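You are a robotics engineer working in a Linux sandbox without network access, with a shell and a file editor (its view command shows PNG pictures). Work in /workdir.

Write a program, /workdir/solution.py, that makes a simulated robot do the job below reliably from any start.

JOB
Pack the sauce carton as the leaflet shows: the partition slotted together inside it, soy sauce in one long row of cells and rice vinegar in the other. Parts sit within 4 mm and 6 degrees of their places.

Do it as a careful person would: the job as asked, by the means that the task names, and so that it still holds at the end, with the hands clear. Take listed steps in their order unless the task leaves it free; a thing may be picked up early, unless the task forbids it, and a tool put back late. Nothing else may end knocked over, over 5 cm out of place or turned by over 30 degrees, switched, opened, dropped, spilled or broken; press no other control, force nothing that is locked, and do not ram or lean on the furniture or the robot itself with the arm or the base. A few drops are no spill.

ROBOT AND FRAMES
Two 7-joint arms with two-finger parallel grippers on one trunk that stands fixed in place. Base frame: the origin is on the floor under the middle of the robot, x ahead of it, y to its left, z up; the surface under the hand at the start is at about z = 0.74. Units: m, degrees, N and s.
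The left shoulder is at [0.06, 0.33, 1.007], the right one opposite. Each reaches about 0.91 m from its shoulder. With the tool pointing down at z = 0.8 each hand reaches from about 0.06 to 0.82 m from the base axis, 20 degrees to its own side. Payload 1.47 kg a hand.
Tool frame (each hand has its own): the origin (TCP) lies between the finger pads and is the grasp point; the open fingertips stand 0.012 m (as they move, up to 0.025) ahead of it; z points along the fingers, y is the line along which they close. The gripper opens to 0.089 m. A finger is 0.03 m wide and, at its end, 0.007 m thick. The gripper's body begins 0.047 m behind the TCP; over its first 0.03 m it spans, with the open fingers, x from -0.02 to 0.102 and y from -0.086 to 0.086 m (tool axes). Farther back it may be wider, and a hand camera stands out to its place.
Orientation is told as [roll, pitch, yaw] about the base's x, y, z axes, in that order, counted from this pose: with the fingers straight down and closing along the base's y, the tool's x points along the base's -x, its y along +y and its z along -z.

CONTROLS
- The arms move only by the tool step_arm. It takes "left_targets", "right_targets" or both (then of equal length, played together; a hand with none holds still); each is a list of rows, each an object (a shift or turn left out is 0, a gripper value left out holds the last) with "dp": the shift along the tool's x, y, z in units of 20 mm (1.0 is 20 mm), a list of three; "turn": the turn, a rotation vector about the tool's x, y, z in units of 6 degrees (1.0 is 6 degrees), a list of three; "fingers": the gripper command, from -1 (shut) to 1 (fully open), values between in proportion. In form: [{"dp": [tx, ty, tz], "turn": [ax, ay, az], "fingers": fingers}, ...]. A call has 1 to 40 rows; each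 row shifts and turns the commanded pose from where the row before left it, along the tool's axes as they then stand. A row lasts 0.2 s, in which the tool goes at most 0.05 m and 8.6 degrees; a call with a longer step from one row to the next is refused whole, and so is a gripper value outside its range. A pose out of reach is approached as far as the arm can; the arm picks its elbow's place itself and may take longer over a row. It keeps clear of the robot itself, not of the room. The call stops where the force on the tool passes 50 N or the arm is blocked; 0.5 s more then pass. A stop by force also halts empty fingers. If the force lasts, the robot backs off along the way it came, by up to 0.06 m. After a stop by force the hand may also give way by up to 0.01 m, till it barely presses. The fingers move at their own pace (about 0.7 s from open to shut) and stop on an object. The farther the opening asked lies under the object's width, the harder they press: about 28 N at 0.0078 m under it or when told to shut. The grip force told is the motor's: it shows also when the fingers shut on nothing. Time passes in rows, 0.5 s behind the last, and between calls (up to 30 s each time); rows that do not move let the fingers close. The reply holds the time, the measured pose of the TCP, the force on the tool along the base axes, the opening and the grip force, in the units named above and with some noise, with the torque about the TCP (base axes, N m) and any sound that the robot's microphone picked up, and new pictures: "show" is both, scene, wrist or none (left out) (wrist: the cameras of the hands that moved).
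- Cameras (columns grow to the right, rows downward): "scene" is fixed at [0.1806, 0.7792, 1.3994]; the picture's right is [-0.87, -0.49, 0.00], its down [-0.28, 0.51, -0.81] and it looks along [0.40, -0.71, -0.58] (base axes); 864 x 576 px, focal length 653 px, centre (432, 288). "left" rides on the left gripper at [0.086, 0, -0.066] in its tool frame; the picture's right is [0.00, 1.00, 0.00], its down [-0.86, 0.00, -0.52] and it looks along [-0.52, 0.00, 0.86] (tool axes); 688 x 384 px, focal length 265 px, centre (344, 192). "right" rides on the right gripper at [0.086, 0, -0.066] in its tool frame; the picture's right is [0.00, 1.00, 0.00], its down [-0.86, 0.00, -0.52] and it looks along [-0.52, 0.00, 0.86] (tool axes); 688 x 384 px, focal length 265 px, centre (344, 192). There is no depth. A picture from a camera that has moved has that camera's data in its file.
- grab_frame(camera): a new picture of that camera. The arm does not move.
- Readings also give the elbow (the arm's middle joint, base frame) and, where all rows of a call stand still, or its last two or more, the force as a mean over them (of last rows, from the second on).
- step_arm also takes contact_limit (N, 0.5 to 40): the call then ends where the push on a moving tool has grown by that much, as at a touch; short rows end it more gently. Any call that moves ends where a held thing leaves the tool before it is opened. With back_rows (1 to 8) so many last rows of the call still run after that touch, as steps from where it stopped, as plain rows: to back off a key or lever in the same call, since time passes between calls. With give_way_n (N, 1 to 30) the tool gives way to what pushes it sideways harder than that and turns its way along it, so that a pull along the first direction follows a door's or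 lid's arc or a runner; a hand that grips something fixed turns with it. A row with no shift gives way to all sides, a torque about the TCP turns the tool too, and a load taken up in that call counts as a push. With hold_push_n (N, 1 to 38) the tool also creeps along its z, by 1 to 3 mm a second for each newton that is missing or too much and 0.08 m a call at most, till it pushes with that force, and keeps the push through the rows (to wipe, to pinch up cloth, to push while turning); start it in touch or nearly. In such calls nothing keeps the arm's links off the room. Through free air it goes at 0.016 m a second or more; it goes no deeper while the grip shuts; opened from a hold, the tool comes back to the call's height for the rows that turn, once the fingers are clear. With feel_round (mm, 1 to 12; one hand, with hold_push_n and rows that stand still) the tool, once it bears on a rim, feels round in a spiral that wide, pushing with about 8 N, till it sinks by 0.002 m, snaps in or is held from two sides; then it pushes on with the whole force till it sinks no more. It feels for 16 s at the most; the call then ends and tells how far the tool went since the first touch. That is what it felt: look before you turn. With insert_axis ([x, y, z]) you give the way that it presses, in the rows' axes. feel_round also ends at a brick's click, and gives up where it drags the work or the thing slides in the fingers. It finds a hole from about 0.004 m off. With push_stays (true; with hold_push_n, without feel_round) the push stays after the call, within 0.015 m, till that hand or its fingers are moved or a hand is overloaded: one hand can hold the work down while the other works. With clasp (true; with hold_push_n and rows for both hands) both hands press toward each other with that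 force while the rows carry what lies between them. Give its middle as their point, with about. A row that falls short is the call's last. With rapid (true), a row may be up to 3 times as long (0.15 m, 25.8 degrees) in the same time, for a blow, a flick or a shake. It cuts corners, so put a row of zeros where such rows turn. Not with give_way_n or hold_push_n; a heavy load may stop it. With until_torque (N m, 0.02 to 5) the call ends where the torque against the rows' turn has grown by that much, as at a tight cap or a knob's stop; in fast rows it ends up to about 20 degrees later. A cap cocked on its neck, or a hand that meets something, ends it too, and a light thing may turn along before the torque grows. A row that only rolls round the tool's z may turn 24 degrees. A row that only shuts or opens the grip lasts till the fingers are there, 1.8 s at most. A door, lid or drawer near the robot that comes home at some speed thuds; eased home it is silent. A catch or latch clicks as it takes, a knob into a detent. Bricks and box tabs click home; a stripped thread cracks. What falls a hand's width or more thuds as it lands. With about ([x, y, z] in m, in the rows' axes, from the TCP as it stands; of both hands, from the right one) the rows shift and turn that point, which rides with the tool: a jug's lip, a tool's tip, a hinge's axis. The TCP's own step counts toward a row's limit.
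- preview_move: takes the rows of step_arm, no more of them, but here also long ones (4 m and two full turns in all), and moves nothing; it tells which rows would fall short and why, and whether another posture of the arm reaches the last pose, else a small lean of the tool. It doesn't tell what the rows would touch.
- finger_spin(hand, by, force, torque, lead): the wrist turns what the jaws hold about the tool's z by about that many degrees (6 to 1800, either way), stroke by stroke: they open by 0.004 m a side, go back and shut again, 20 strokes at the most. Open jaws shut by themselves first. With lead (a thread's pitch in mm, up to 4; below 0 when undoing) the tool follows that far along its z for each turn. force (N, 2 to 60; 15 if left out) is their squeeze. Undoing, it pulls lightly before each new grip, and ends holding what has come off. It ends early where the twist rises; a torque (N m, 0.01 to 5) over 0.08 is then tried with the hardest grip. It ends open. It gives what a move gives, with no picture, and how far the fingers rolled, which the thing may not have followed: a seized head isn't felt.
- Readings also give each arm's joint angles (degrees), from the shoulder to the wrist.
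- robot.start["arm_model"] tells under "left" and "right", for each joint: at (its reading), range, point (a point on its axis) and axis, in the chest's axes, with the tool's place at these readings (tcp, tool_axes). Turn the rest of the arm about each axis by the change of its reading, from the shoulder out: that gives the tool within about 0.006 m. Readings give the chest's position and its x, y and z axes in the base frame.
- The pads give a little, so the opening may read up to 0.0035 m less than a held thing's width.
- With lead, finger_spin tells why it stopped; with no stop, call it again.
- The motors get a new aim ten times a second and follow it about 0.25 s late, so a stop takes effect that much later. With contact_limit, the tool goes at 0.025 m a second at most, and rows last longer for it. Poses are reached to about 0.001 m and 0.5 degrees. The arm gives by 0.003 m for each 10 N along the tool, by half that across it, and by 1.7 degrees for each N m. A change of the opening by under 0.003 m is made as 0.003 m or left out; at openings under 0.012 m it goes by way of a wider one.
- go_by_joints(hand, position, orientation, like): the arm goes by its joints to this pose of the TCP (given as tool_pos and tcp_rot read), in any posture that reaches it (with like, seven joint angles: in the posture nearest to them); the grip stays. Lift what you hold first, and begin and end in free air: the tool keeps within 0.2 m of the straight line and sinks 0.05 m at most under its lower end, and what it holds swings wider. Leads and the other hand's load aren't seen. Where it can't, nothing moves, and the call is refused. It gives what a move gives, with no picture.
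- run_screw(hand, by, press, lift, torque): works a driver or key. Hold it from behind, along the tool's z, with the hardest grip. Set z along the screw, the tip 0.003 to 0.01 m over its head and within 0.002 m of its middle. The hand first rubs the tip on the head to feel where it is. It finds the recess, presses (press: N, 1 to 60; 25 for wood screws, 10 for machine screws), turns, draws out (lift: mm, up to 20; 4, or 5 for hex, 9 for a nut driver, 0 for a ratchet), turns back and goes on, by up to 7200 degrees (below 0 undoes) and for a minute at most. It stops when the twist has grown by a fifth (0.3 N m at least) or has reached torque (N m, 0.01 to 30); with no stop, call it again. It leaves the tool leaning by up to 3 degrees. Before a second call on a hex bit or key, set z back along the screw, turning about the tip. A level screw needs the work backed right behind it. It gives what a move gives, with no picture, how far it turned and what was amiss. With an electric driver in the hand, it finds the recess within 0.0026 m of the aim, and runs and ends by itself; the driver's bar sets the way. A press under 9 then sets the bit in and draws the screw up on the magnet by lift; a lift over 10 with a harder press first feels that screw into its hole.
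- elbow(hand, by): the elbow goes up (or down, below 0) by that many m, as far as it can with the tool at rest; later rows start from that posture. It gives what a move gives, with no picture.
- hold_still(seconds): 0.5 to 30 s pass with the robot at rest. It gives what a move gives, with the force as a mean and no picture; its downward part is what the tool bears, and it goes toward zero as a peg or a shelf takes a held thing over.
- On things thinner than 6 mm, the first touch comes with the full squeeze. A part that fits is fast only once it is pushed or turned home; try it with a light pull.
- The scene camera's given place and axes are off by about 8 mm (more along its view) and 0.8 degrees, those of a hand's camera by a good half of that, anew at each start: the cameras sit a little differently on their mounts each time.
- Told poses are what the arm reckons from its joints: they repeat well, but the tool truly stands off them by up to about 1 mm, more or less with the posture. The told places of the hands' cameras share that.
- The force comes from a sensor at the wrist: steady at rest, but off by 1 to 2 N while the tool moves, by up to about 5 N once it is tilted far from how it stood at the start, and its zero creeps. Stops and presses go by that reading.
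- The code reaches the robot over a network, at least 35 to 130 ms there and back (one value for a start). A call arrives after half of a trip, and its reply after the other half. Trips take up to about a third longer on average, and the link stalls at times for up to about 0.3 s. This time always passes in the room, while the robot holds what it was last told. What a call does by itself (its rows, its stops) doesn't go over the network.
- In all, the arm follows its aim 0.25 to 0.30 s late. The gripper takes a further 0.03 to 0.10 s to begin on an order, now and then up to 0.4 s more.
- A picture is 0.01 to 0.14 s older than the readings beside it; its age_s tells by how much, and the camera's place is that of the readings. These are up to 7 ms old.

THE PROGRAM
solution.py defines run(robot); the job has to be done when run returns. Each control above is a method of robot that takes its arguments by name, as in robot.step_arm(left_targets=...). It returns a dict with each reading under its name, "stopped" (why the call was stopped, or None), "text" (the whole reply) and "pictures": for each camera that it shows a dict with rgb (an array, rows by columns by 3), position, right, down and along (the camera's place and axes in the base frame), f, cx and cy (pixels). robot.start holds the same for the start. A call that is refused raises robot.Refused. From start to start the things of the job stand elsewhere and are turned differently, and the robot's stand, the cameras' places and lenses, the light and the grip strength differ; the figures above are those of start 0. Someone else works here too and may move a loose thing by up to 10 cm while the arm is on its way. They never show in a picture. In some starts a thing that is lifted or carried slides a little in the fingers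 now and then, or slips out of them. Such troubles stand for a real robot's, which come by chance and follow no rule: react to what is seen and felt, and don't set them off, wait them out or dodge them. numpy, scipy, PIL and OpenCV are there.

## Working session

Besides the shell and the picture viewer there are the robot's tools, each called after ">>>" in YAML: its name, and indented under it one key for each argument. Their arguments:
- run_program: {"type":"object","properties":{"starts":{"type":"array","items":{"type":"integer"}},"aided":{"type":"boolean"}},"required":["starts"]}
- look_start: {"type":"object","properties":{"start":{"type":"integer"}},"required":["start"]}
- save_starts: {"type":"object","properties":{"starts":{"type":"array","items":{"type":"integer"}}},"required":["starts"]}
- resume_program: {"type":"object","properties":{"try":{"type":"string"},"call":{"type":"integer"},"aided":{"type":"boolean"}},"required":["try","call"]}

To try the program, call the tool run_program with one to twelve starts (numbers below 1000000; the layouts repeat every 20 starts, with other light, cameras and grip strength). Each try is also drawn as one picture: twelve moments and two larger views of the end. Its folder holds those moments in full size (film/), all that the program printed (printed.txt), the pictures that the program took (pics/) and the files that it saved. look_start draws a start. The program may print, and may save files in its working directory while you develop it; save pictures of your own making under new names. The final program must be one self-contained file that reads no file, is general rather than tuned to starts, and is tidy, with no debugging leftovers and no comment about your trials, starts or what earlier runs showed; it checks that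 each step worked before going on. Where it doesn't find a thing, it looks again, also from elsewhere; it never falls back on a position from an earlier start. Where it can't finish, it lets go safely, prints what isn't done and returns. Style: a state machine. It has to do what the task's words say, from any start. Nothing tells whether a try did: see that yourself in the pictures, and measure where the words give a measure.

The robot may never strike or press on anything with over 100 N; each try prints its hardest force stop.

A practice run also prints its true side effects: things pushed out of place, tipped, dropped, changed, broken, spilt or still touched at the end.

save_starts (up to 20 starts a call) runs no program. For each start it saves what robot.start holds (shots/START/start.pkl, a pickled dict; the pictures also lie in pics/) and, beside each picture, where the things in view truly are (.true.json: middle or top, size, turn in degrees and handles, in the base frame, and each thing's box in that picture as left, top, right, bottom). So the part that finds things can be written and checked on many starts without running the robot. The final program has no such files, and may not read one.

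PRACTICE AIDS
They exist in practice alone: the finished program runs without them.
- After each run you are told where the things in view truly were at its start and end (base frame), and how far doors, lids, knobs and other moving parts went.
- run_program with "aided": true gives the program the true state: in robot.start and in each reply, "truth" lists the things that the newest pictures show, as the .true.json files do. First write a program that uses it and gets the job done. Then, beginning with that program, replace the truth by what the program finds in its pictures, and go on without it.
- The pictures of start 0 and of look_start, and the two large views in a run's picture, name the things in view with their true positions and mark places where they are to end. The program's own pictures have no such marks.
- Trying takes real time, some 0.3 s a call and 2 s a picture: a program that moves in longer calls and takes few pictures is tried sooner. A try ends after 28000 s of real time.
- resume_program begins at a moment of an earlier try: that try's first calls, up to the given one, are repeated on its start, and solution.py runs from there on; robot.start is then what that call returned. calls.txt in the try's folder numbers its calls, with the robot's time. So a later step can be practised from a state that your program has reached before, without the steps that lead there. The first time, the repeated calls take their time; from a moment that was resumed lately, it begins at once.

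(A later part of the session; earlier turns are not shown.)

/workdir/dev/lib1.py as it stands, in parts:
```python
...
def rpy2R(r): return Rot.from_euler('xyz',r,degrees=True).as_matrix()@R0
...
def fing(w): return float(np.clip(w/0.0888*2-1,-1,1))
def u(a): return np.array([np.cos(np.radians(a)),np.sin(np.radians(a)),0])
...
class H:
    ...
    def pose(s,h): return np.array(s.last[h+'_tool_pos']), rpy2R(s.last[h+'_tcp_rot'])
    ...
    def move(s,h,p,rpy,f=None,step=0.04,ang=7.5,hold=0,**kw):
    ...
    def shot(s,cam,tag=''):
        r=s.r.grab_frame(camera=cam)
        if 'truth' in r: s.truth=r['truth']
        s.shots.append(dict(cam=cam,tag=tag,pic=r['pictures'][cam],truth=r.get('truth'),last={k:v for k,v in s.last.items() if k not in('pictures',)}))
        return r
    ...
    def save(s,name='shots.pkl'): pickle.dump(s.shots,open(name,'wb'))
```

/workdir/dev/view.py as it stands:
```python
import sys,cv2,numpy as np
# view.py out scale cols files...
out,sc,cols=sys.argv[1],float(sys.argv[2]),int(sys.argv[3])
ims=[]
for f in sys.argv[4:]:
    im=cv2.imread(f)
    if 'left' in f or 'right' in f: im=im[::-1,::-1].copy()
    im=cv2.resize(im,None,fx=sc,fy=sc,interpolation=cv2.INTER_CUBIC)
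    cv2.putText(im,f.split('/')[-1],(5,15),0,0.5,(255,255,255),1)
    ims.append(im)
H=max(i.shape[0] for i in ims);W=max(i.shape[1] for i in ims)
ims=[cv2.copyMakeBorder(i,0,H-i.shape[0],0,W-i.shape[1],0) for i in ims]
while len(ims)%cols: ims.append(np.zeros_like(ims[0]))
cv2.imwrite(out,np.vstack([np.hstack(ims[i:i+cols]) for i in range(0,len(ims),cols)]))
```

>>> run_program:
  starts: [0]
  aided: true

```text
start 0: the program ran to its end; ended at 98 s after 73 calls; force stops 0; side effects: none; picture: runs/003_start0/film.png
truly, at the start (base frame, m): open sauce carton middle [0.552, 0.093, 0.773], turned -92.0 degrees; long partition strip middle [0.558, 0.373, 0.795], turned -84.0 degrees; short partition strip middle [0.504, 0.309, 0.795], turned -84.0 degrees; short partition strip middle [0.616, 0.437, 0.795], turned -84.0 degrees; short partition strip middle [0.437, 0.419, 0.795], turned -84.0 degrees; soy sauce bottle middle [0.683, 0.085, 0.815], turned 11.0 degrees; soy sauce bottle middle [0.597, -0.27, 0.815], turned 43.0 degrees; soy sauce bottle middle [0.388, -0.099, 0.815], turned -134.0 degrees; soy sauce bottle middle [0.428, 0.098, 0.815], turned -21.0 degrees; rice vinegar bottle middle [0.677, -0.181, 0.815], turned 83.0 degrees; rice vinegar bottle middle [0.51, -0.094, 0.815], turned 28.0 degrees; rice vinegar bottle middle [0.709, -0.288, 0.815], turned -13.0 degrees; rice vinegar bottle middle [0.627, -0.071, 0.815], turned 166.0 degrees; strip holder middle [0.533, 0.37, 0.753], turned -84.0 degrees
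truly, at the end (base frame, m): open sauce carton middle [0.551, 0.093, 0.773], turned -92.0 degrees; long partition strip middle [0.551, 0.094, 0.789], turned -92.0 degrees; short partition strip middle [0.551, 0.094, 0.789], turned 178.0 degrees; short partition strip middle [0.559, 0.037, 0.835], turned 178.0 degrees; short partition strip middle [0.553, 0.15, 0.789], turned 178.0 degrees; soy sauce bottle middle [0.683, 0.085, 0.815], turned 11.0 degrees; soy sauce bottle middle [0.597, -0.27, 0.815], turned 43.0 degrees; soy sauce bottle middle [0.388, -0.099, 0.815], turned -134.0 degrees; soy sauce bottle middle [0.428, 0.098, 0.815], turned -21.0 degrees; rice vinegar bottle middle [0.677, -0.181, 0.815], turned 83.0 degrees; rice vinegar bottle middle [0.51, -0.094, 0.815], turned 28.0 degrees; rice vinegar bottle middle [0.709, -0.288, 0.815], turned -13.0 degrees; rice vinegar bottle middle [0.627, -0.071, 0.815], turned 166.0 degrees; strip holder middle [0.533, 0.37, 0.753], turned -84.0 degrees; leaflet middle [0.848, 0.112, 0.873], turned -90.0 degrees
ne
left t 77.8 z 0.8340 err [-1.   0.1 -1. ] ang [-0.2 -0.1 -0.1] F [0.1, -0.2, 0.0] M [0.03, 0.02, 0.01] w 0.03 0.0 None
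left grip t 79.1 0.0039 25.5 [0.5, -0.2, 0.0] None
left t 80.7 z 0.8695 err [-1.4  0.2 -0.5] ang [-0.2 -0.1 -0.1] F [0.0, -0.2, 0.1] M [0.02, 0.0, -0.01] w 0.0039 25.5 None
left t 82.5 z 0.9995 err [-1.2  0.2 -0.5] ang [-0.2 -0.1 -0.1] F [0.0, -0.5, 0.1] M [0.08, 0.0, 0.0] w 0.0039 25.8 None
left t 86.5 z 0.9999 err [-0.5 -0.2 -0.1] ang [-0.1  0.1  0.3] F [-0.2, -0.2, -0.1] M [0.02, -0.05, 0.0] w 0.0039 25.7 None
left t 88.0 z 0.9247 err [-0.5  0.1 -0.3] ang [-0.1  0.1  0.3] F [0.1, -0.3, 0.0] M [0.04, 0.02, -0.01] w 0.0039 25.4 None
      open sauce carton [0.551, 0.093, 0.773] -92.0 0 [0.74, 0.806]
      long partition strip [0.55, 0.094, 0.789] -92.0 1 [0.744, 0.834]
      short partition strip [0.551, 0.095, 0.789] 178.0 0 [0.744, 0.834]
      short partition strip [0.559, 0.038, 0.834] 178.0 26 [0.771, 0.898]
      short partition strip [0.553, 0.15, 0.886] 178.0 0 [0.841, 0.931]
      strip holder [0.533, 0.37, 0.753] -84.0 0 [0.74, 0.766]
left t 93.2 z 0.8279 err [ 0.2 -0.   2.9] ang [-0.1  0.1  0.4] F [-0.5, -0.5, 0.7] M [0.09, -0.04, -0.01] w 0.0039 25.4 stopped in row 21 (left hand): the force on the tool changed by as much as was asked; the commanded pose now lies on the row's line, as far along as the tool got
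      open sauce carton [0.551, 0.093, 0.773] -92.0 0 [0.74, 0.806]
      long partition strip [0.551, 0.094, 0.789] -92.0 0 [0.744, 0.834]
      short partition strip [0.551, 0.094, 0.789] 178.0 0 [0.744, 0.834]
      short partition strip [0.559, 0.037, 0.835] 178.0 26 [0.771, 0.898]
      short partition strip [0.553, 0.15, 0.789] 178.0 0 [0.744, 0.834]
      strip holder [0.533, 0.37, 0.753] -84.0 0 [0.74, 0.766]
left grip t 94.4 0.0201 0.1 [-0.4, -0.6, 0.3] None
left t 96.3 z 0.8996 err [-0.5  0.6 -0.4] ang [-0.1 -0.1 -0.3] F [0.2, -0.5, 0.1] M [0.07, 0.03, 0.0] w 0.0201 0.1 None
      open sauce carton [0.551, 0.093, 0.773] -92.0 0 [0.74, 0.806]
      long partition strip [0.551, 0.094, 0.789] -92.0 0 [0.744, 0.834]
      short partition strip [0.551, 0.094, 0.789] 178.0 0 [0.744, 0.834]
      short partition strip [0.559, 0.037, 0.835] 178.0 26 [0.771, 0.898]
      short partition strip [0.553, 0.15, 0.789] 178.0 0 [0.744, 0.834]
      strip holder [0.533, 0.37, 0.753] -84.0 0 [0.74, 0.766]
left t 97.7 z 0.9995 err [-1.9  0.4 -0.5] ang [-0.1  0.  -0.3] F [-0.1, -0.2, -0.8] M [0.02, -0.03, 0.0] w 0.0201 0.0 None
```

```bash
cd /workdir; grep -v holder runs/003_start0/printed.txt | cut -c1-175 | head -75 | sed 's/partition strip//; s/open sauce//'; ls runs/003_start0/pics/*.png | xargs -n1 basename | tr '\n' ' '
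```

```text
left t 3.2 z 0.9499 err [ 0.6  0.  -0.1] ang [ 0.2  0.  -0.1] F [0.1, -0.4, 0.1] M [0.08, 0.01, 0.0] w 0.03 0.0 None
left t 4.1 z 0.9502 err [ 0.5 -0.1  0.2] ang [ 0.2  0.  -0.1] F [-0.2, -0.2, 0.5] M [0.03, -0.02, 0.0] w 0.03 0.1 None
left t 5.6 z 0.9502 err [ 0.4 -0.1  0.2] ang [ 0.2  0.  -0.1] F [0.0, -0.2, 0.6] M [0.04, 0.0, 0.0] w 0.03 0.1 None
left t 7.0 z 0.8804 err [0.4 0.1 0.4] ang [ 0.2  0.  -0.1] F [-0.1, -0.2, 0.0] M [0.03, -0.02, 0.0] w 0.03 0.1 None
left t 8.6 z 0.8356 err [0.3 0.3 0.6] ang [0.2 0.1 0. ] F [0.1, 0.2, 0.3] M [-0.02, 0.01, 0.0] w 0.03 0.0 None
left grip t 9.8 0.0039 26.1 [-0.2, 0.1, 0.2] None
left t 11.8 z 0.8707 err [-0.2  0.   0.7] ang [0.2 0.  0. ] F [0.1, -0.5, -0.1] M [0.07, 0.01, 0.0] w 0.0039 25.9 None
left t 13.7 z 1.0009 err [ 0.2 -0.5  0.9] ang [ 0.2  0.  -0.1] F [0.1, -0.3, -0.2] M [0.06, 0.01, 0.0] w 0.0039 26.4 None
      long  [0.558, 0.372, 0.957] -84.0 0 [0.912, 1.002]
left t 16.6 z 1.0003 err [-0.3 -0.2  0.3] ang [-0.2 -0.2 -0.1] F [-0.1, -0.2, -0.1] M [0.03, -0.01, -0.01] w 0.0039 26.1 None
left t 18.3 z 0.9004 err [0.1 0.3 0.4] ang [ 0.1 -0.1 -0. ] F [-0.4, -0.4, 0.1] M [0.06, -0.08, 0.0] w 0.0039 25.8 None
       carton [0.552, 0.093, 0.773] -92.0 0 [0.74, 0.806]
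      long  [0.553, 0.093, 0.857] -92.0 0 [0.812, 0.902]
left t 20.9 z 0.8356 err [-0.1 -0.4  0.6] ang [ 0.1 -0.1 -0. ] F [0.2, -0.1, 0.4] M [0.02, 0.02, 0.0] w 0.0039 26.4 None
left t 22.4 z 0.8328 err [ 0.4 -0.4  7.8] ang [ 0.1 -0.1 -0. ] F [-0.1, -0.2, -0.1] M [0.03, -0.02, 0.0] w 0.0039 25.9 stopped in row 4 (left hand): the force on the tool chan
       carton [0.552, 0.093, 0.773] -92.0 0 [0.74, 0.806]
      long  [0.553, 0.092, 0.789] -92.0 0 [0.744, 0.834]
left grip t 23.6 0.0201 0.0 [-0.1, -0.2, 0.1] None
       carton [0.552, 0.093, 0.773] -92.0 0 [0.74, 0.806]
      long  [0.553, 0.092, 0.789] -92.0 0 [0.744, 0.834]
left t 25.6 z 0.9001 err [ 0.3 -0.2  0.1] ang [-0.2  0.1 -0. ] F [0.0, -0.4, -0.2] M [0.06, -0.01, -0.01] w 0.0201 0.1 None
       carton [0.552, 0.093, 0.773] -92.0 0 [0.74, 0.806]
      long  [0.553, 0.092, 0.789] -92.0 0 [0.744, 0.834]
left t 27.0 z 1.0001 err [-0.3  0.8  0.1] ang [-0.2  0.1 -0. ] F [-0.1, -0.2, -0.2] M [0.02, -0.01, 0.0] w 0.0201 0.1 None
left t 28.7 z 0.9793 err [-0.8  0.5 -0.7] ang [-0.   0.1 -0.1] F [-0.4, 0.0, 0.4] M [0.0, -0.05, -0.01] w 0.03 0.0 None
left t 30.6 z 0.8345 err [-0.4  0.4 -0.5] ang [0.1 0.1 0. ] F [0.0, -0.6, 0.2] M [0.09, -0.01, -0.01] w 0.03 0.1 None
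left grip t 31.6 0.0039 26.2 [0.0, -0.6, 0.3] None
left t 33.2 z 0.8702 err [-0.4  0.2  0.2] ang [ 0.1  0.1 -0.1] F [0.0, -0.4, -0.1] M [0.05, -0.01, 0.0] w 0.0039 25.5 None
left t 35.1 z 1.0000 err [-0.4  0.7  0. ] ang [0.1 0.1 0. ] F [0.1, -0.1, 0.3] M [0.01, 0.02, 0.0] w 0.0039 26.2 None
left t 39.1 z 0.9995 err [-0.4 -0.1 -0.5] ang [0.  0.2 0.2] F [-0.1, -0.2, 0.0] M [0.04, -0.01, -0.01] w 0.0039 25.4 None
left t 40.5 z 0.9250 err [-0.2  0.5  0. ] ang [0.  0.2 0.2] F [0.4, -0.1, 0.0] M [0.03, 0.05, -0.01] w 0.0039 25.1 None
       carton [0.552, 0.093, 0.773] -92.0 0 [0.74, 0.806]
      long  [0.553, 0.092, 0.789] -92.0 0 [0.744, 0.834]
      short  [0.551, 0.094, 0.885] 178.0 0 [0.84, 0.931]
      short  [0.616, 0.437, 0.795] -84.0 0 [0.75, 0.84]
      short  [0.437, 0.419, 0.795] -84.0 0 [0.75, 0.84]
left t 45.8 z 0.8287 err [-0.2  0.6  3.7] ang [0.  0.1 0.3] F [0.0, -0.1, 0.5] M [0.03, 0.0, 0.01] w 0.0039 25.9 stopped in row 21 (left hand): the force on the tool changed b
       carton [0.551, 0.093, 0.773] -92.0 0 [0.74, 0.806]
      long  [0.551, 0.094, 0.789] -92.0 0 [0.744, 0.834]
      short  [0.551, 0.095, 0.789] 178.0 0 [0.744, 0.834]
      short  [0.616, 0.437, 0.795] -84.0 0 [0.75, 0.84]
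      short  [0.437, 0.419, 0.795] -84.0 0 [0.75, 0.84]
left grip t 47.0 0.0201 0.1 [0.3, -0.3, 0.1] None
left t 48.8 z 0.8998 err [-0.   0.2 -0.2] ang [ 0.   0.1 -0.2] F [0.0, -0.4, 0.1] M [0.06, -0.01, -0.01] w 0.0201 0.1 None
       carton [0.551, 0.093, 0.773] -92.0 0 [0.74, 0.806]
      long  [0.551, 0.094, 0.789] -92.0 0 [0.744, 0.834]
      short  [0.551, 0.095, 0.789] 178.0 0 [0.744, 0.834]
      short  [0.616, 0.437, 0.795] -84.0 0 [0.75, 0.84]
      short  [0.437, 0.419, 0.795] -84.0 0 [0.75, 0.84]
left t 50.2 z 0.9997 err [-0.6  0.4 -0.3] ang [ 0.   0.1 -0.3] F [-0.4, -0.5, -0.3] M [0.08, -0.06, 0.0] w 0.0201 0.1 None
left t 53.7 z 0.9798 err [ 1.2  0.1 -0.2] ang [-0.1  0.2 -0.2] F [0.0, -0.3, 0.0] M [0.04, 0.01, 0.01] w 0.03 0.1 None
left t 55.5 z 0.8343 err [ 1.1 -0.2 -0.7] ang [-0.1  0.2 -0.3] F [0.0, -0.4, -0.1] M [0.06, 0.0, 0.0] w 0.03 0.1 None
left grip t 56.8 0.0039 25.9 [0.0, -0.5, 0.1] None
left t 58.4 z 0.8698 err [ 1.5 -0.  -0.2] ang [-0.1  0.2 -0.3] F [-0.1, -0.2, -0.3] M [0.03, -0.01, 0.0] w 0.0039 25.7 None
left t 60.3 z 1.0001 err [ 1.7 -0.3  0.1] ang [-0.1  0.2 -0.3] F [0.0, -0.3, -0.4] M [0.04, -0.01, 0.0] w 0.0039 25.8 None
left t 64.5 z 1.0004 err [-0.8  0.   0.4] ang [ 0.   0.  -0.6] F [-0.2, -0.1, -0.1] M [0.01, -0.02, 0.0] w 0.0039 25.8 None
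left t 65.9 z 0.9254 err [-0.7  0.5  0.4] ang [ 0.   0.  -0.3] F [-0.3, -0.2, -0.1] M [0.03, -0.05, 0.0] w 0.0039 25.7 None
       carton [0.551, 0.093, 0.773] -92.0 0 [0.74, 0.806]
      long  [0.551, 0.094, 0.789] -92.0 0 [0.744, 0.834]
      short  [0.551, 0.095, 0.789] 178.0 0 [0.744, 0.834]
      short  [0.548, 0.039, 0.882] 178.0 4 [0.833, 0.931]
      short  [0.437, 0.419, 0.795] -84.0 0 [0.75, 0.84]
left t 68.6 z 0.8909 err [-0.3  0.2 65.9] ang [ 0.   0.1 -0.4] F [0.1, 0.3, 0.3] M [0.01, 0.05, -0.01] w 0.0039 25.3 stopped in row 9 (left hand): the force on the tool change
       carton [0.551, 0.093, 0.773] -92.0 0 [0.74, 0.806]
      long  [0.551, 0.094, 0.789] -92.0 0 [0.744, 0.834]
      short  [0.551, 0.095, 0.789] 178.0 0 [0.744, 0.834]
      short  [0.548, 0.039, 0.847] 178.0 4 [0.798, 0.896]
      short  [0.437, 0.419, 0.795] -84.0 0 [0.75, 0.84]
left grip t 69.8 0.0201 0.2 [0.1, 0.1, -0.1] None
left t 71.1 z 0.9003 err [-0.4 -0.3  0.3] ang [0.  0.1 0.1] F [-0.2, -0.5, -0.3] M [0.06, -0.02, 0.0] w 0.0201 0.1 None
       carton [0.551, 0.093, 0.773] -92.0 0 [0.74, 0.806]
      long  [0.55, 0.094, 0.789] -92.0 1 [0.744, 0.834]
      short  [0.551, 0.095, 0.789] 178.0 0 [0.744, 0.834]
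      short  [0.559, 0.038, 0.834] 178.0 26 [0.771, 0.898]
      short  [0.437, 0.419, 0.795] -84.0 0 [0.75, 0.84]
000_left.png 000_right.png 000_scene.png 006_left.png 008_left.png 010_left.png 014_left.png 015_scene.png 018_left.png 022_left.png 024_left.png 026_left.png 032_left.png 036_left.png 040_left.png 043_left.png 046_left.png 052_left.png 056_left.png 060_left.png 062_left.png 066_left.png 072_left.png 075_left.png 079_left.png 082_left.png 085_left.png 087_scene.png 
```

```bash
cd /workdir; P=runs/003_start0/pics; python3 dev/view.py dev/v.jpg 1.3 2 $P/006_left.png $P/018_left.png $P/026_left.png $P/040_left.png $P/036_left.png $P/056_left.png $P/060_left.png $P/085_left.png
```

```text
(no output)
```

View /workdir/dev/v.jpg

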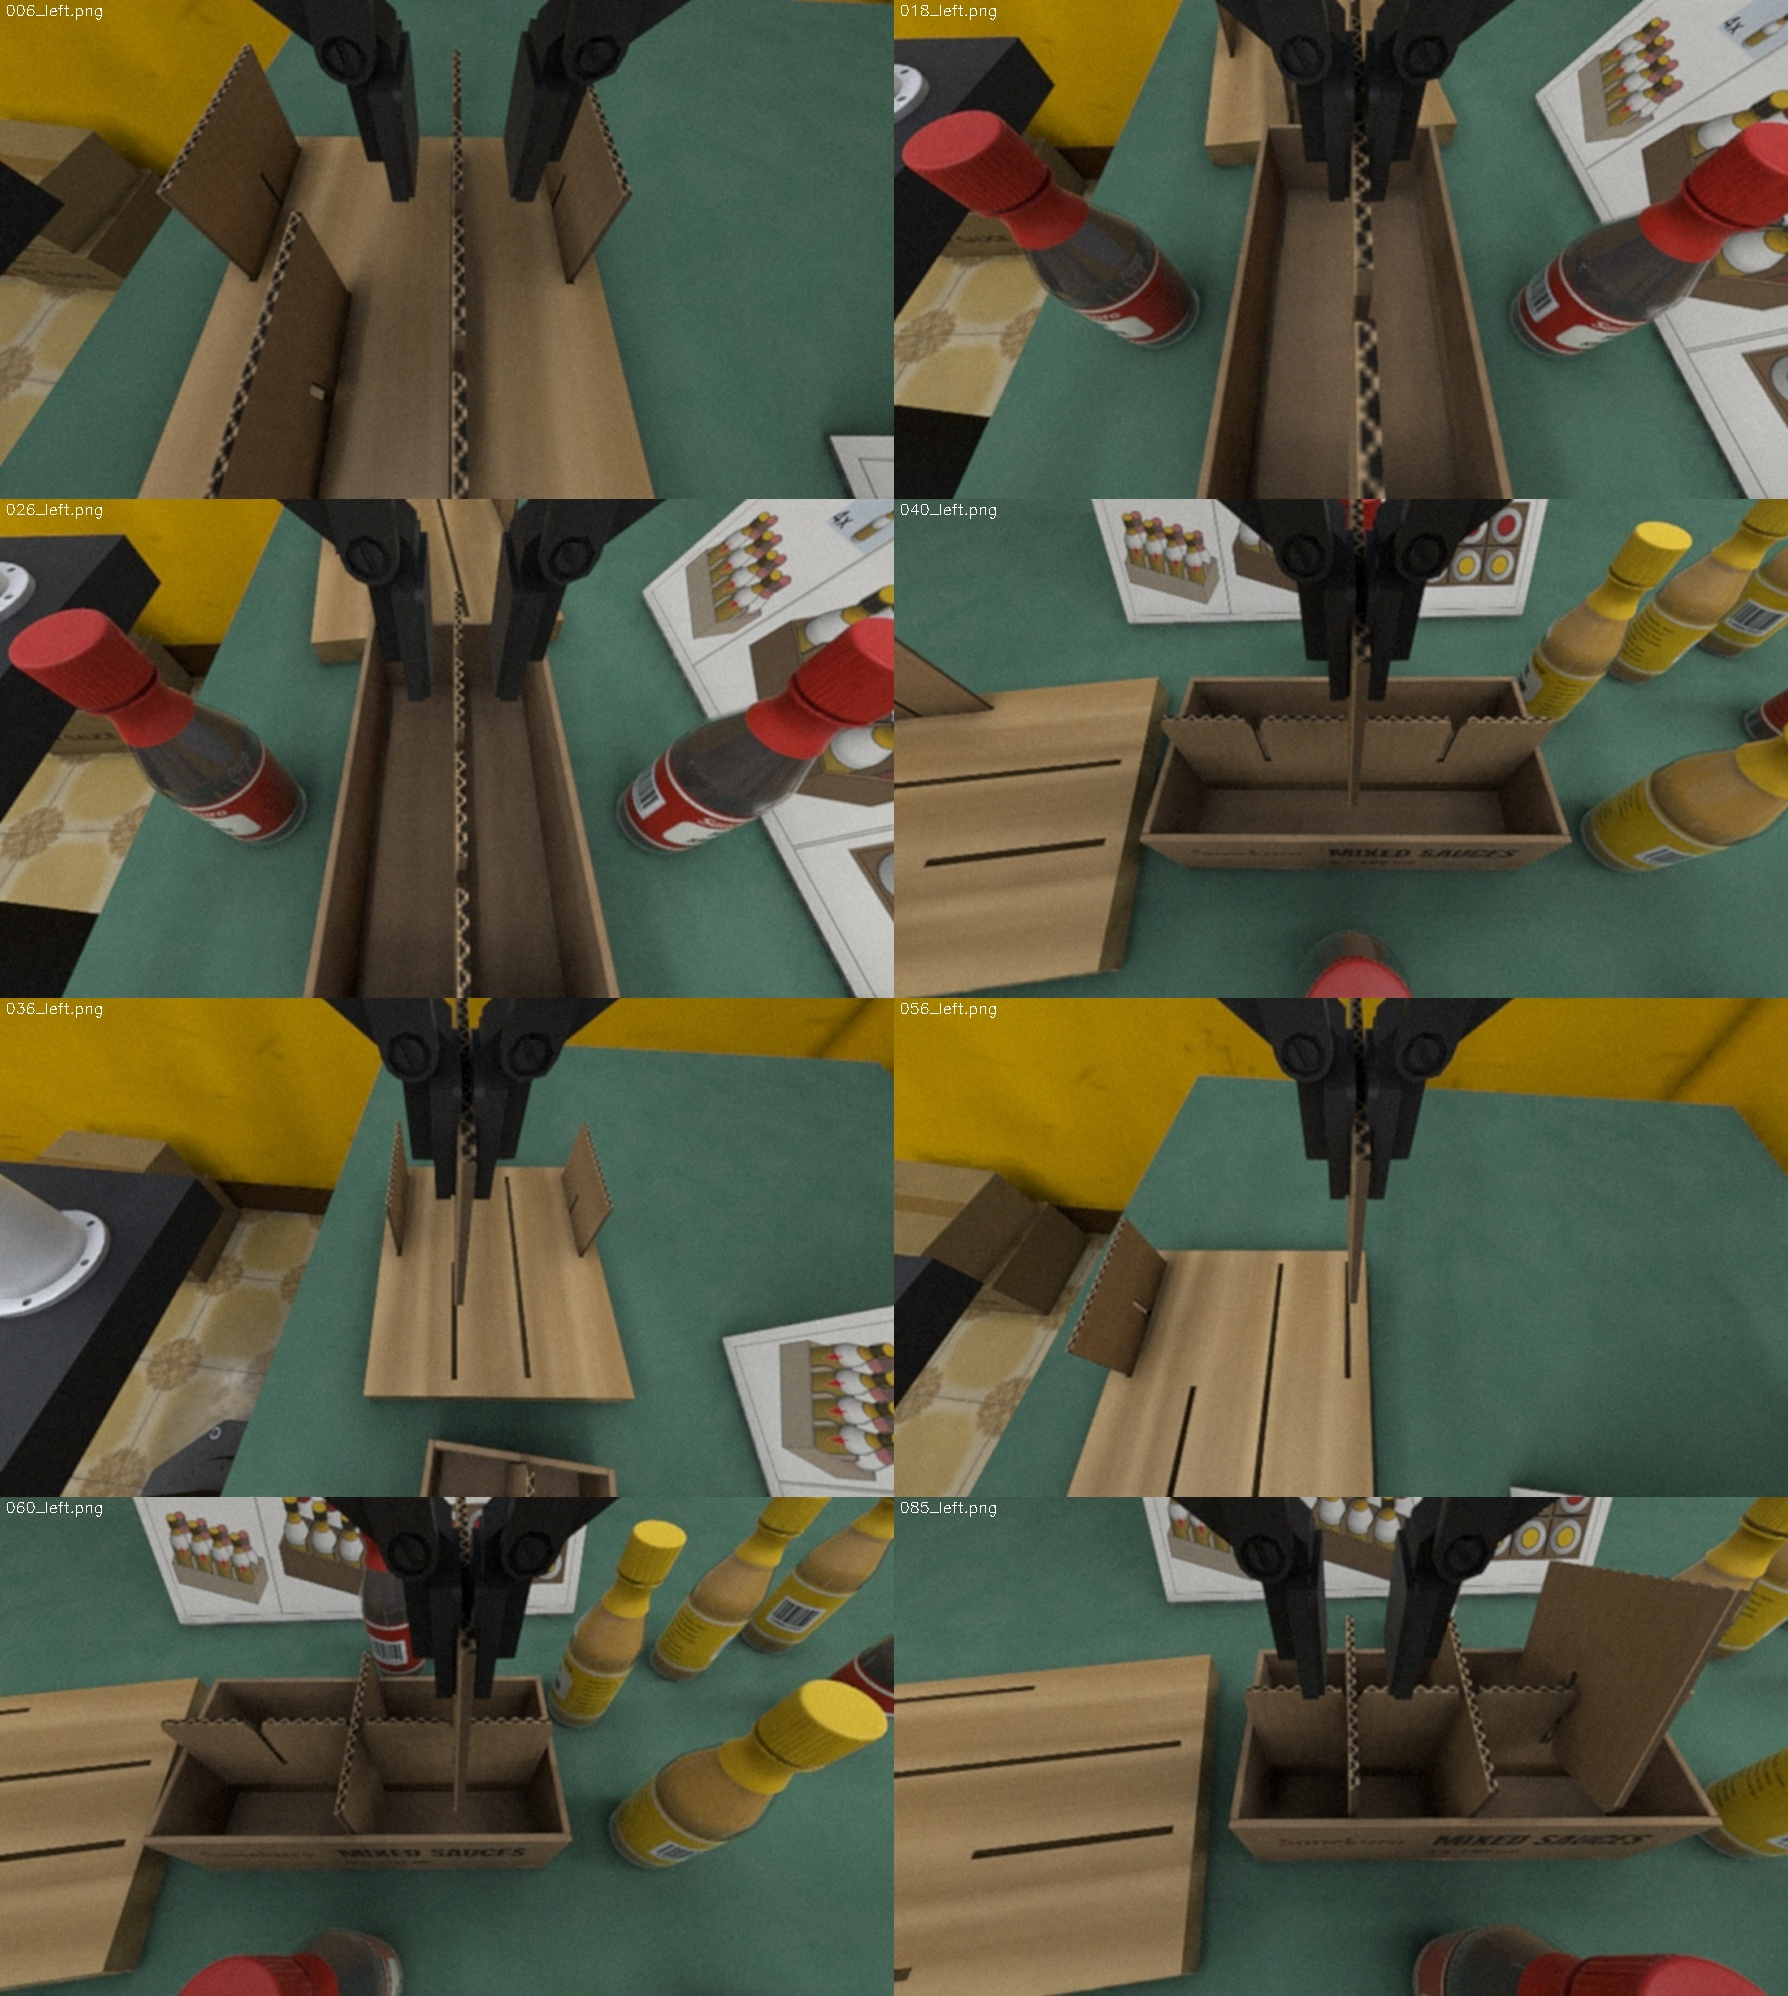

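```bash
cd /workdir; cat dev/lib1.py > solution.py; cat >> solution.py <<'E'
def run(robot):
    import io,contextlib
    h=H(robot)
    T=robot.start['truth']
    def mv(*a,**k):
        with contextlib.redirect_stdout(io.StringIO()): r=h.move(*a,**k)
        h.truth=r['truth']
        if 'sound' in r['text'] or 'microphone' in r['text'] or (r['stopped'] and 'as was asked' not in r['stopped']): print('   !!',r['stopped'],[l for l in r['text'].split('\n') if 'sound' in l or 'micro' in l])
        return r
    def near(name,p):
        c=[t for t in h.truth if name in t['name']]
        return min(c,key=lambda t:np.linalg.norm(np.array(t['centre'])-p)) if c else None
    def inhand(hand,name,tag,dz):
        p,R=h.pose(hand); t=near(name,p-dz*Z)
        if t is None: print('  ',tag,'unseen'); return
        print('  ',tag,'t',h.last['t'],np.round(R.T@(np.array(t['centre'])-p)*1e3,1),'tilt',t['tilt'],'w',h.last[hand+'_width'],h.last[hand+'_grasp_force'],'Fz',h.last[hand+'_ft_force'][2])
    def at(p,z): return np.array([p[0],p[1],z])
    car=near('carton',np.zeros(3)); lo=near('long',np.zeros(3)); sh=[t for t in T if 'short' in t['name']]
    bottles=[t for t in T if 'soy' in t['name']]+[t for t in T if 'vin' in t['name']]
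    mv('right',[0.35,-0.42,1.1],[0,0,-60])
    for k,t in [(None,lo)]+list(zip((0,-1,1),sh)):
        nm=t['name'][:5]; y=t['yaw']%180; p=np.array(t['centre']); print(nm,k)
        mv('left',at(p,0.95),[0,0,y],f=fing(0.03)); h.shot('left','above'); t2=near(nm,p)
        if t2['centre']!=t['centre']: print('MOVED',t,t2); y=t2['yaw']%180; p=np.array(t2['centre']); mv('left',at(p,0.95),[0,0,y])
        mv('left',at(p,0.835),[0,0,y],hold=1); mv('left',at(p,0.835),[0,0,y],f=-1,hold=3); h.shot('left','gripped'); inhand('left',nm,'grip',0.04)
        for z in (0.86,0.9,1.0): mv('left',at(p,z),[0,0,y],step=0.02); inhand('left',nm,'lift',0.04)
        c=np.array(car['centre']); cy=car['yaw']%180
        y2=cy if k is None else cy-90; q=c+(k or 0)*0.05625*u(cy)
        mv('left',at((p+q)/2,1.0),[0,0,(y+y2)/2]); inhand('left',nm,'carry',0.04)
        mv('left',at(q,1.0),[0,0,y2]); inhand('left',nm,'carry',0.04)
        mv('left',at(q,0.93),[0,0,y2],hold=1); h.shot('left','over'); inhand('left',nm,'over',0.04)
        c2=near('carton',c)
        if np.linalg.norm(np.array(c2['centre'])-c)>0.003: print('MOVED carton',c2)
        car=c2; c=np.array(car['centre']); cy=car['yaw']%180; y2=cy if k is None else cy-90; q=c+(k or 0)*0.05625*u(cy); mv('left',at(q,0.93),[0,0,y2])
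        r=mv('left',at(q,0.82),[0,0,y2],step=0.005,contact_limit=2.5); print('   stop z',r['left_tool_pos'][2]); inhand('left',nm,'in',0.04)
        h.cmd['left']=(h.pose('left')[0],rpy2R([0,0,y2]))
        mv('left',at(q,r['left_tool_pos'][2]),[0,0,y2],f=fing(0.014),hold=3)
        mv('left',at(q,0.98),[0,0,y2]); h.shot('left','after'); t3=near(nm,at(q,0.79)); print('   end',np.round((np.array(t3['centre'])-at(q,0.789))*1e3,1),t3['tilt'])
    mv('left',[0.35,0.42,1.1],[0,0,60])
    for i,t in enumerate(bottles):
        nm=t['name'][:3]; p=np.array(t['centre']); y=-90; print(nm,i)
        if np.hypot(p[0]-0.06,p[1]+0.33)>0.69: continue
        mv('right',at(p,1.06),[0,0,y],f=fing(0.05)); mv('right',at(p,0.96),[0,0,y]); h.shot('right','above'); t2=near(nm,p)
        if t2['centre']!=t['centre']: print('MOVED',t,t2); p=np.array(t2['centre']); mv('right',at(p,0.96),[0,0,y])
        mv('right',at(p,0.885),[0,0,y],hold=1); mv('right',at(p,0.885),[0,0,y],f=-1,hold=3); h.shot('right','gripped'); inhand('right',nm,'grip',0.07)
        for z in (0.91,0.96,1.06): mv('right',at(p,z),[0,0,y],step=0.02); inhand('right',nm,'lift',0.07)
        car=near('carton',c); c=np.array(car['centre']); cy=car['yaw']%180; y2=cy-180
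        q=c+(i%4-1.5)*-0.05625*u(cy)+(1 if i<4 else -1)*0.02825*u(cy-90)
        mv('right',at((p+q)/2,1.06),[0,0,(y+y2)/2]); inhand('right',nm,'carry',0.07)
        mv('right',at(q,1.06),[0,0,y2]); inhand('right',nm,'carry',0.07)
        mv('right',at(q,0.995),[0,0,y2],hold=1); h.shot('right','over'); inhand('right',nm,'over',0.07)
        r=mv('right',at(q,0.88),[0,0,y2],step=0.005,contact_limit=4); print('   stop z',r['right_tool_pos'][2]); inhand('right',nm,'in',0.07)
        h.cmd['right']=(h.pose('right')[0],rpy2R([0,0,y2]))
        mv('right',at(q,r['right_tool_pos'][2]),[0,0,y2],f=fing(0.04),hold=3)
        mv('right',at(q,1.06),[0,0,y2]); t3=near(nm,at(q,0.82)); print('   end',np.round((np.array(t3['centre'])-at(q,0.819))*1e3,1),t3['tilt'])
    h.shot('right'); h.shot('scene')
    h.save()
E
```

```text
(no output)
```

>>> run_program:
  starts: [0,20,40]
  aided: true

```text
start 0: the program ran to its end; ended at 268 s after 184 calls; force stops 2, the hardest at 133 N; side effects: sauce soy on the floor; picture: runs/004_start0/film.png
truly, at the start (base frame, m): open sauce carton middle [0.552, 0.093, 0.773], turned -92.0 degrees; long partition strip middle [0.558, 0.373, 0.795], turned -84.0 degrees; short partition strip middle [0.504, 0.309, 0.795], turned -84.0 degrees; short partition strip middle [0.616, 0.437, 0.795], turned -84.0 degrees; short partition strip middle [0.437, 0.419, 0.795], turned -84.0 degrees; soy sauce bottle middle [0.683, 0.085, 0.815], turned 11.0 degrees; soy sauce bottle middle [0.597, -0.27, 0.815], turned 43.0 degrees; soy sauce bottle middle [0.388, -0.099, 0.815], turned -134.0 degrees; soy sauce bottle middle [0.428, 0.098, 0.815], turned -21.0 degrees; rice vinegar bottle middle [0.677, -0.181,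 0.815], turned 83.0 degrees; rice vinegar bottle middle [0.51, -0.094, 0.815], turned 28.0 degrees; rice vinegar bottle middle [0.709, -0.288, 0.815], turned -13.0 degrees; rice vinegar bottle middle [0.627, -0.071, 0.815], turned 166.0 degrees; strip holder middle [0.533, 0.37, 0.753], turned -84.0 degrees
truly, at the end (base frame, m): open sauce carton middle [0.554, 0.091, 0.773], turned -90.0 degrees; long partition strip middle [0.555, 0.092, 0.789], turned -92.0 degrees; short partition strip middle [0.555, 0.092, 0.789], turned -175.0 degrees; short partition strip middle [0.554, 0.035, 0.789], turned 177.0 degrees; short partition strip middle [0.557, 0.148, 0.789], turned 166.0 degrees; soy sauce bottle middle [0.683, 0.085, 0.815], turned 11.0 degrees; soy sauce bottle middle [0.58, 0.06, 0.819], turned 39.0 degrees; soy sauce bottle middle [0.581, 0.008, 0.819], turned -25.0 degrees; rice vinegar bottle middle [0.681, -0.181, 0.815], turned 83.0 degrees; rice vinegar bottle middle [0.53, 0.119, 0.819], turned 32.0 degrees; rice vinegar bottle middle [0.526, 0.063, 0.819], turned -13.0 degrees; rice vinegar bottle middle [0.526, 0.006, 0.819], turned 170.0 degrees; strip holder middle [0.533, 0.37, 0.753], turned -84.0 degrees; leaflet middle [0.848, 0.112, 0.873], turned -90.0 degrees
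.8  1.9  0. ] 0
ric 4
   grip t 177.9 [ 0.3 -0.6 70. ] tilt 1 w 0.0261 28.4 Fz -0.3
   lift t 179.1 [ 0.1 -1.2 70.2] tilt 1 w 0.0261 28.1 Fz -1.7
   lift t 180.4 [ -1.6  17.3 143.4] tilt 11 w 0.0237 2.0 Fz 0.0
   !! stopped in row 1 (right hand): the held thing left the tool; the commanded pose is now the measured one []
   lift t 181.0 [1.00e-01 3.10e+00 1.49e+02] tilt 0 w 0.0 23.0 Fz -0.1
   carry t 182.9 [-67.8  25.5 244.5] tilt 0 w 0.0 22.5 Fz -0.3
   carry t 184.2 [-150.3   61.3  243.7] tilt 0 w 0.0 23.0 Fz -0.2
   over t 185.5 [-150.7   61.5  179.2] tilt 0 w 0.0 22.6 Fz 0.0
   stop z 0.9155
   in t 189.9 [-150.4   61.3  100.2] tilt 0 w 0.0 22.6 Fz 0.8
   end [  98.8 -246.9   -4. ] 0
ric 5
   !! stopped in row 3 (right hand): the force on the tool passed its limit at 133 N (the readings are from after the stop); the commanded pose is now the measured one []
   grip t 199.5 [ 1.1 -0.6 29.3] tilt 1 w 0.0441 28.2 Fz -1.8
   lift t 200.7 [ 1.  -0.6 29.5] tilt 1 w 0.0441 26.9 Fz -1.9
   lift t 202.0 [ 1.4 -0.  29.5] tilt 1 w 0.0441 27.1 Fz -1.6
   lift t 203.9 [ 0.4 -0.7 29.8] tilt 1 w 0.0441 27.3 Fz -2.1
   carry t 205.1 [ 1.1 -1.4 30.2] tilt 1 w 0.0441 28.0 Fz -1.6
   carry t 206.5 [ 0.8 -1.5 29.8] tilt 1 w 0.0441 27.8 Fz -1.8
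   over t 207.8 [ 1.4 -1.  29.7] tilt 1 w 0.0441 26.5 Fz -2.1
   stop z 0.8803
   in t 213.2 [ 0.9 -1.1 29.3] tilt 1 w 0.0441 27.2 Fz -1.9
   end [ -2.2   0.4 211. ] 1
ric 6
   grip t 225.2 [-0.1  0.2 69.5] tilt 0 w 0.0264 27.8 Fz 0.3
   lift t 226.4 [ 0.   0.1 69.4] tilt 0 w 0.0264 28.1 Fz -1.9
   lift t 227.7 [-0.6  0.3 69.2] tilt 0 w 0.0264 27.7 Fz -2.0
   lift t 230.3 [ 0.2  0.  69.3] tilt 1 w 0.0264 27.7 Fz -1.8
   carry t 232.0 [-0.4  0.1 69.5] tilt 0 w 0.0264 27.4 Fz -1.8
   carry t 234.4 [-0.6 -0.1 69.5] tilt 0 w 0.0264 27.9 Fz -1.6
   over t 236.4 [-0.9 -0.3 70. ] tilt 0 w 0.0264 27.7 Fz -2.0
   stop z 0.8885
   in t 241.9 [-0.9 -0.8 69.5] tilt 0 w 0.0264 27.7 Fz 0.5
   end [0.2 0.1 0. ] 0
ric 7
   grip t 251.7 [ 0.7 -0.1 70.1] tilt 1 w 0.0264 28.3 Fz 0.4
   lift t 252.9 [ 0.6 -0.5 95.4] tilt 0 w 0.0264 27.8 Fz -0.7
   lift t 254.2 [ 1.2  0.3 95. ] tilt 0 w 0.0264 28.3 Fz -2.2
   lift t 256.0 [ 1.1 -0.6 95.8] tilt 0 w 0.0264 28.0 Fz -2.2
   carry t 257.2 [ 1.1 -0.4 95. ] tilt 0 w 0.0264 28.2 Fz -1.8
   carry t 258.3 [ 0.3 -0.9 95.5] tilt 0 w 0.0264 27.9 Fz -2.0
   over t 259.5 [-0.5 -0.2 95.5] tilt 0 w 0.0264 28.0 Fz -1.9
   stop z 0.9143
   in t 264.0 [-0.4  0.3 95.3] tilt 0 w 0.0264 28.4 Fz 0.0
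   end [ 0.2 -0.6  0. ] 0

start 20: the program ran to its end; ended at 229 s after 184 calls; force stops 0; side effects: none; picture: runs/004_start20/film.png
truly, at the start (base frame, m): open sauce carton middle [0.552, 0.093, 0.773], turned -92.0 degrees; long partition strip middle [0.558, 0.373, 0.795], turned -84.0 degrees; short partition strip middle [0.504, 0.309, 0.795], turned -84.0 degrees; short partition strip middle [0.616, 0.437, 0.795], turned -84.0 degrees; short partition strip middle [0.437, 0.419, 0.795], turned -84.0 degrees; soy sauce bottle middle [0.683, 0.085, 0.815], turned 11.0 degrees; soy sauce bottle middle [0.597, -0.27, 0.815], turned 43.0 degrees; soy sauce bottle middle [0.388, -0.099, 0.815], turned -134.0 degrees; soy sauce bottle middle [0.428, 0.098, 0.815], turned -21.0 degrees; rice vinegar bottle middle [0.677, -0.181, 0.815], turned 83.0 degrees; rice vinegar bottle middle [0.51, -0.094, 0.815], turned 28.0 degrees; rice vinegar bottle middle [0.709, -0.288, 0.815], turned -13.0 degrees; rice vinegar bottle middle [0.627, -0.071, 0.815], turned 166.0 degrees; strip holder middle [0.533, 0.37, 0.753], turned -84.0 degrees
truly, at the end (base frame, m): open sauce carton middle [0.551, 0.093, 0.773], turned -92.0 degrees; long partition strip middle [0.551, 0.094, 0.789], turned -91.0 degrees; short partition strip middle [0.551, 0.094, 0.789], turned 178.0 degrees; short partition strip middle [0.549, 0.038, 0.789], turned 178.0 degrees; short partition strip middle [0.552, 0.15, 0.789], turned 180.0 degrees; soy sauce bottle middle [0.683, 0.085, 0.815], turned 11.0 degrees; soy sauce bottle middle [0.597, -0.27, 0.815], turned 43.0 degrees; soy sauce bottle middle [0.388, -0.099, 0.815], turned -134.0 degrees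; soy sauce bottle middle [0.428, 0.098, 0.815], turned -21.0 degrees; rice vinegar bottle middle [0.677, -0.181, 0.815], turned 83.0 degrees; rice vinegar bottle middle [0.51, -0.094, 0.815], turned 28.0 degrees; rice vinegar bottle middle [0.709, -0.288, 0.815], turned -13.0 degrees; rice vinegar bottle middle [0.521, 0.011, 0.819], turned 167.0 degrees; strip holder middle [0.533, 0.37, 0.753], turned -84.0 degrees; leaflet middle [0.848, 0.112, 0.873], turned -90.0 degrees
243.2] tilt 0 w 0.0 16.0 Fz 0.3
   over t 143.2 [142.  181.3 177.5] tilt 0 w 0.0 15.2 Fz 0.5
   stop z 0.9308
   in t 147.1 [132.3 191.1 111.3] tilt 0 w 0.0 15.9 Fz 0.5
   end [106.7  77.3  -4. ] 0
ric 4
   grip t 154.9 [ 83.1 278.3 133. ] tilt 0 w 0.0 16.6 Fz 0.1
   lift t 156.0 [ 83.  278.8 158.1] tilt 0 w 0.0 16.7 Fz 0.6
   lift t 157.2 [ 82.6 278.9 207.8] tilt 0 w 0.0 16.8 Fz 0.6
   lift t 158.6 [ 82.8 278.8 266.7] tilt 0 w 0.0 17.0 Fz 0.6
   carry t 160.2 [160.8 240.  279.2] tilt 0 w 0.0 16.9 Fz 0.5
   carry t 161.8 [-11.4 321.4 278.4] tilt 0 w 0.0 16.6 Fz 0.5
   over t 163.0 [-12.7 320.5 213.5] tilt 0 w 0.0 17.0 Fz 0.5
   stop z 1.0258
   in t 164.7 [-12.4 320.9 194. ] tilt 0 w 0.0 16.6 Fz 0.4
   end [ 101.3 -249.3   -4. ] 0
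ric 5
   grip t 172.6 [248.6 336.2  53. ] tilt 0 w 0.0 18.6 Fz 0.2
   lift t 173.7 [249.3 335.8  79.1] tilt 0 w 0.0 18.7 Fz 0.6
   lift t 174.9 [249.8 335.5 128.6] tilt 0 w 0.0 19.0 Fz 0.4
   lift t 176.7 [249.7 335.4 228.1] tilt 0 w 0.0 19.0 Fz 0.3
   carry t 177.9 [146.5 327.8 226.4] tilt 0 w 0.0 18.8 Fz 0.4
   carry t 179.1 [ 45.5 321.1 227.7] tilt 0 w 0.0 18.6 Fz 0.8
   over t 180.3 [ 44.  320.9 162.8] tilt 0 w 0.0 18.5 Fz 0.5
   stop z 0.9851
   in t 181.6 [ 44.  321.8 154.1] tilt 0 w 0.0 18.6 Fz 0.7
   end [ -13.7 -216.1   -4. ] 0
ric 6
   grip t 190.4 [110.5 279.3 103.8] tilt 0 w 0.0 16.6 Fz 0.5
   lift t 191.5 [111.2 279.8 128.5] tilt 0 w 0.0 17.0 Fz 0.2
   lift t 192.7 [111.1 279.4 179.3] tilt 0 w 0.0 17.0 Fz 0.5
   lift t 194.1 [107.6 282.6 227.9] tilt 0 w 0.0 16.8 Fz 0.5
   carry t 195.9 [191.3 261.6 245. ] tilt 0 w 0.0 17.5 Fz 0.4
   carry t 197.7 [ 23.8 357.3 246.8] tilt 0 w 0.0 17.1 Fz 0.9
   over t 200.0 [ 21.9 358.6 193.5] tilt 0 w 0.0 17.0 Fz 0.5
   stop z 1.0295
   in t 200.9 [ 21.9 358.7 193.8] tilt 0 w 0.0 17.0 Fz 0.5
   !! stopped in row 6 (right hand): the arm was blocked (arm near the robot's body); the commanded pose is now the measured one []
   end [ -11.8 -159.9   -4. ] 0
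ric 7
   grip t 212.0 [ 2.1 -0.5 71.9] tilt 1 w 0.0264 23.3 Fz 0.8
   lift t 213.3 [ 1.5 -0.2 71.7] tilt 1 w 0.0264 22.9 Fz -1.4
   lift t 214.5 [ 1.9 -0.3 72.2] tilt 1 w 0.0264 22.5 Fz -1.4
   lift t 216.4 [ 2.1 -0.6 71.4] tilt 1 w 0.0264 22.3 Fz -1.0
   carry t 218.2 [ 1.4 -0.  71.5] tilt 1 w 0.0264 22.8 Fz -1.4
   carry t 219.2 [ 1.6 -0.3 71.5] tilt 1 w 0.0264 23.2 Fz -1.0
   over t 220.4 [ 1.4  0.1 71.6] tilt 1 w 0.0264 22.9 Fz -1.1
   stop z 0.9024
   in t 225.2 [ 2.1 -0.7 71.4] tilt 1 w 0.0264 23.1 Fz -1.1
   end [1.2 1.3 0. ] 0

start 40: the program ran to its end; ended at 259 s after 184 calls; force stops 2, the hardest at 94 N; side effects: sauce soy on the floor; sauce vinegar on the floor; picture: runs/004_start40/film.png
truly, at the start (base frame, m): open sauce carton middle [0.552, 0.093, 0.773], turned -92.0 degrees; long partition strip middle [0.558, 0.373, 0.795], turned -84.0 degrees; short partition strip middle [0.504, 0.309, 0.795], turned -84.0 degrees; short partition strip middle [0.616, 0.437, 0.795], turned -84.0 degrees; short partition strip middle [0.437, 0.419, 0.795], turned -84.0 degrees; soy sauce bottle middle [0.683, 0.085, 0.815], turned 11.0 degrees; soy sauce bottle middle [0.597, -0.27, 0.815], turned 43.0 degrees; soy sauce bottle middle [0.388, -0.099, 0.815], turned -134.0 degrees; soy sauce bottle middle [0.428, 0.098, 0.815], turned -21.0 degrees; rice vinegar bottle middle [0.677, -0.181, 0.815], turned 83.0 degrees; rice vinegar bottle middle [0.51, -0.094, 0.815], turned 28.0 degrees; rice vinegar bottle middle [0.709, -0.288, 0.815], turned -13.0 degrees; rice vinegar bottle middle [0.627, -0.071, 0.815], turned 166.0 degrees; strip holder middle [0.533, 0.37, 0.753], turned -84.0 degrees
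truly, at the end (base frame, m): open sauce carton middle [0.553, 0.091, 0.773], turned -91.0 degrees; long partition strip middle [0.554, 0.092, 0.789], turned -92.0 degrees; short partition strip middle [0.554, 0.091, 0.789], turned -175.0 degrees; short partition strip middle [0.553, 0.036, 0.789], turned 180.0 degrees; short partition strip middle [0.556, 0.148, 0.789], turned 166.0 degrees; soy sauce bottle middle [0.683, 0.085, 0.815], turned 11.0 degrees; soy sauce bottle middle [0.58, 0.063, 0.819], turned 36.0 degrees; soy sauce bottle middle [0.446, -0.118, 0.024], turned -124.0 degrees; soy sauce bottle middle [0.58, 0.006, 0.819], turned -22.0 degrees; rice vinegar bottle middle [0.394, 0.736, 0.024], turned 73.0 degrees; rice vinegar bottle middle [0.529, 0.116, 0.819], turned 24.0 degrees; rice vinegar bottle middle [0.525, 0.063, 0.819], turned -14.0 degrees; rice vinegar bottle middle [0.524, 0.008, 0.819], turned 165.0 degrees; strip holder middle [0.533, 0.37, 0.753], turned -84.0 degrees; leaflet middle [0.848, 0.112, 0.873], turned -90.0 degrees
-0.8  0.3 69.5] tilt 0 w 0.0264 28.3 Fz -2.0
   stop z 0.8883
   in t 162.5 [-1.4 -0.1 69.3] tilt 0 w 0.0264 28.4 Fz -0.5
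   end [ 0.2 -0.1  0. ] 0
ric 4
   grip t 173.3 [-0.1  0.2 69.2] tilt 0 w 0.026 28.2 Fz 0.3
   lift t 174.4 [-0.1  0.1 69.1] tilt 0 w 0.026 27.8 Fz -1.6
   lift t 175.6 [-0.5 -0.  69. ] tilt 0 w 0.026 28.3 Fz -1.8
   lift t 177.4 [-0.4 -0.6 68.9] tilt 0 w 0.026 28.0 Fz -1.7
   carry t 179.0 [ 0.1  0.4 69.6] tilt 0 w 0.026 28.1 Fz -1.8
   carry t 180.5 [-0.5 -0.7 69. ] tilt 0 w 0.026 27.8 Fz -1.6
   over t 181.8 [ 0.2 -0.3 68.7] tilt 0 w 0.026 28.4 Fz -1.5
   stop z 0.9784
   in t 183.5 [ 0.2 -0.3 69.4] tilt 0 w 0.026 28.0 Fz 0.1
   end [ 32.8 -83.9  90. ] 0
ric 5
   !! stopped in row 3 (right hand): the force on the tool passed its limit at 94 N (the readings are from after the stop); the commanded pose is now the measured one []
   grip t 192.6 [ 0.6 -0.3 28.6] tilt 1 w 0.0444 27.2 Fz -1.6
   lift t 193.7 [ 0.2 -0.2 29.2] tilt 2 w 0.0444 26.9 Fz -1.4
   lift t 195.0 [ 0.1  0.4 28.6] tilt 2 w 0.0444 26.9 Fz -1.5
   lift t 197.0 [ 0.2 -0.  28.9] tilt 2 w 0.0444 27.2 Fz -1.5
   carry t 198.9 [-0.1 -0.3 28.8] tilt 1 w 0.0444 27.0 Fz -1.5
   carry t 200.2 [ 0.1  0.8 28.8] tilt 1 w 0.0444 27.2 Fz -0.8
   over t 202.1 [ 0.1  0.3 28.9] tilt 2 w 0.0444 27.1 Fz -1.6
   stop z 0.879
   in t 207.4 [ 0.3  0.6 29. ] tilt 2 w 0.0444 26.9 Fz -1.7
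   end [-2.00e-01  1.40e+00  2.11e+02] 2
ric 6
   grip t 219.2 [ 0.4 -0.1 70.5] tilt 0 w 0.0264 27.4 Fz -0.1
   lift t 220.3 [ 0.4  0.5 71.1] tilt 0 w 0.0264 27.6 Fz -1.9
   lift t 221.5 [ 0.6  0.1 70.4] tilt 0 w 0.0264 28.3 Fz -1.7
   lift t 223.5 [ 0.5  0.2 70.6] tilt 0 w 0.0264 28.5 Fz -1.3
   carry t 225.3 [-0.2  0.1 70.9] tilt 0 w 0.0264 28.0 Fz -1.6
   carry t 227.1 [-0.1  0.  70.6] tilt 0 w 0.0264 28.1 Fz -1.7
   over t 228.3 [ 0.1  0.3 70.7] tilt 0 w 0.0264 28.1 Fz -1.8
   stop z 0.8895
   in t 233.6 [ 0.   0.9 70.5] tilt 0 w 0.0264 27.5 Fz 0.1
   end [ 0.7 -0.4  0. ] 0
ric 7
   grip t 242.9 [ 0.5 -0.4 70.4] tilt 0 w 0.0264 27.9 Fz 0.3
   lift t 244.0 [ 0.3  0.6 70.1] tilt 0 w 0.0264 28.0 Fz -2.0
   lift t 245.2 [ 0.1  0.3 70.2] tilt 0 w 0.0264 27.8 Fz -2.3
   lift t 247.0 [ 0.4  0.5 70. ] tilt 0 w 0.0264 27.9 Fz -2.1
   carry t 248.1 [ 0.2  0.2 70.7] tilt 0 w 0.0264 28.1 Fz -1.9
   carry t 249.1 [-0.3 -0.1 70.2] tilt 0 w 0.0264 27.5 Fz -1.7
   over t 250.3 [ 0.5  0.5 70.3] tilt 0 w 0.0264 28.2 Fz -1.9
   stop z 0.8892
   in t 255.7 [-0.1  0.5 70.2] tilt 0 w 0.0264 27.8 Fz -0.1
   end [0.7 0.9 0. ] 0
```

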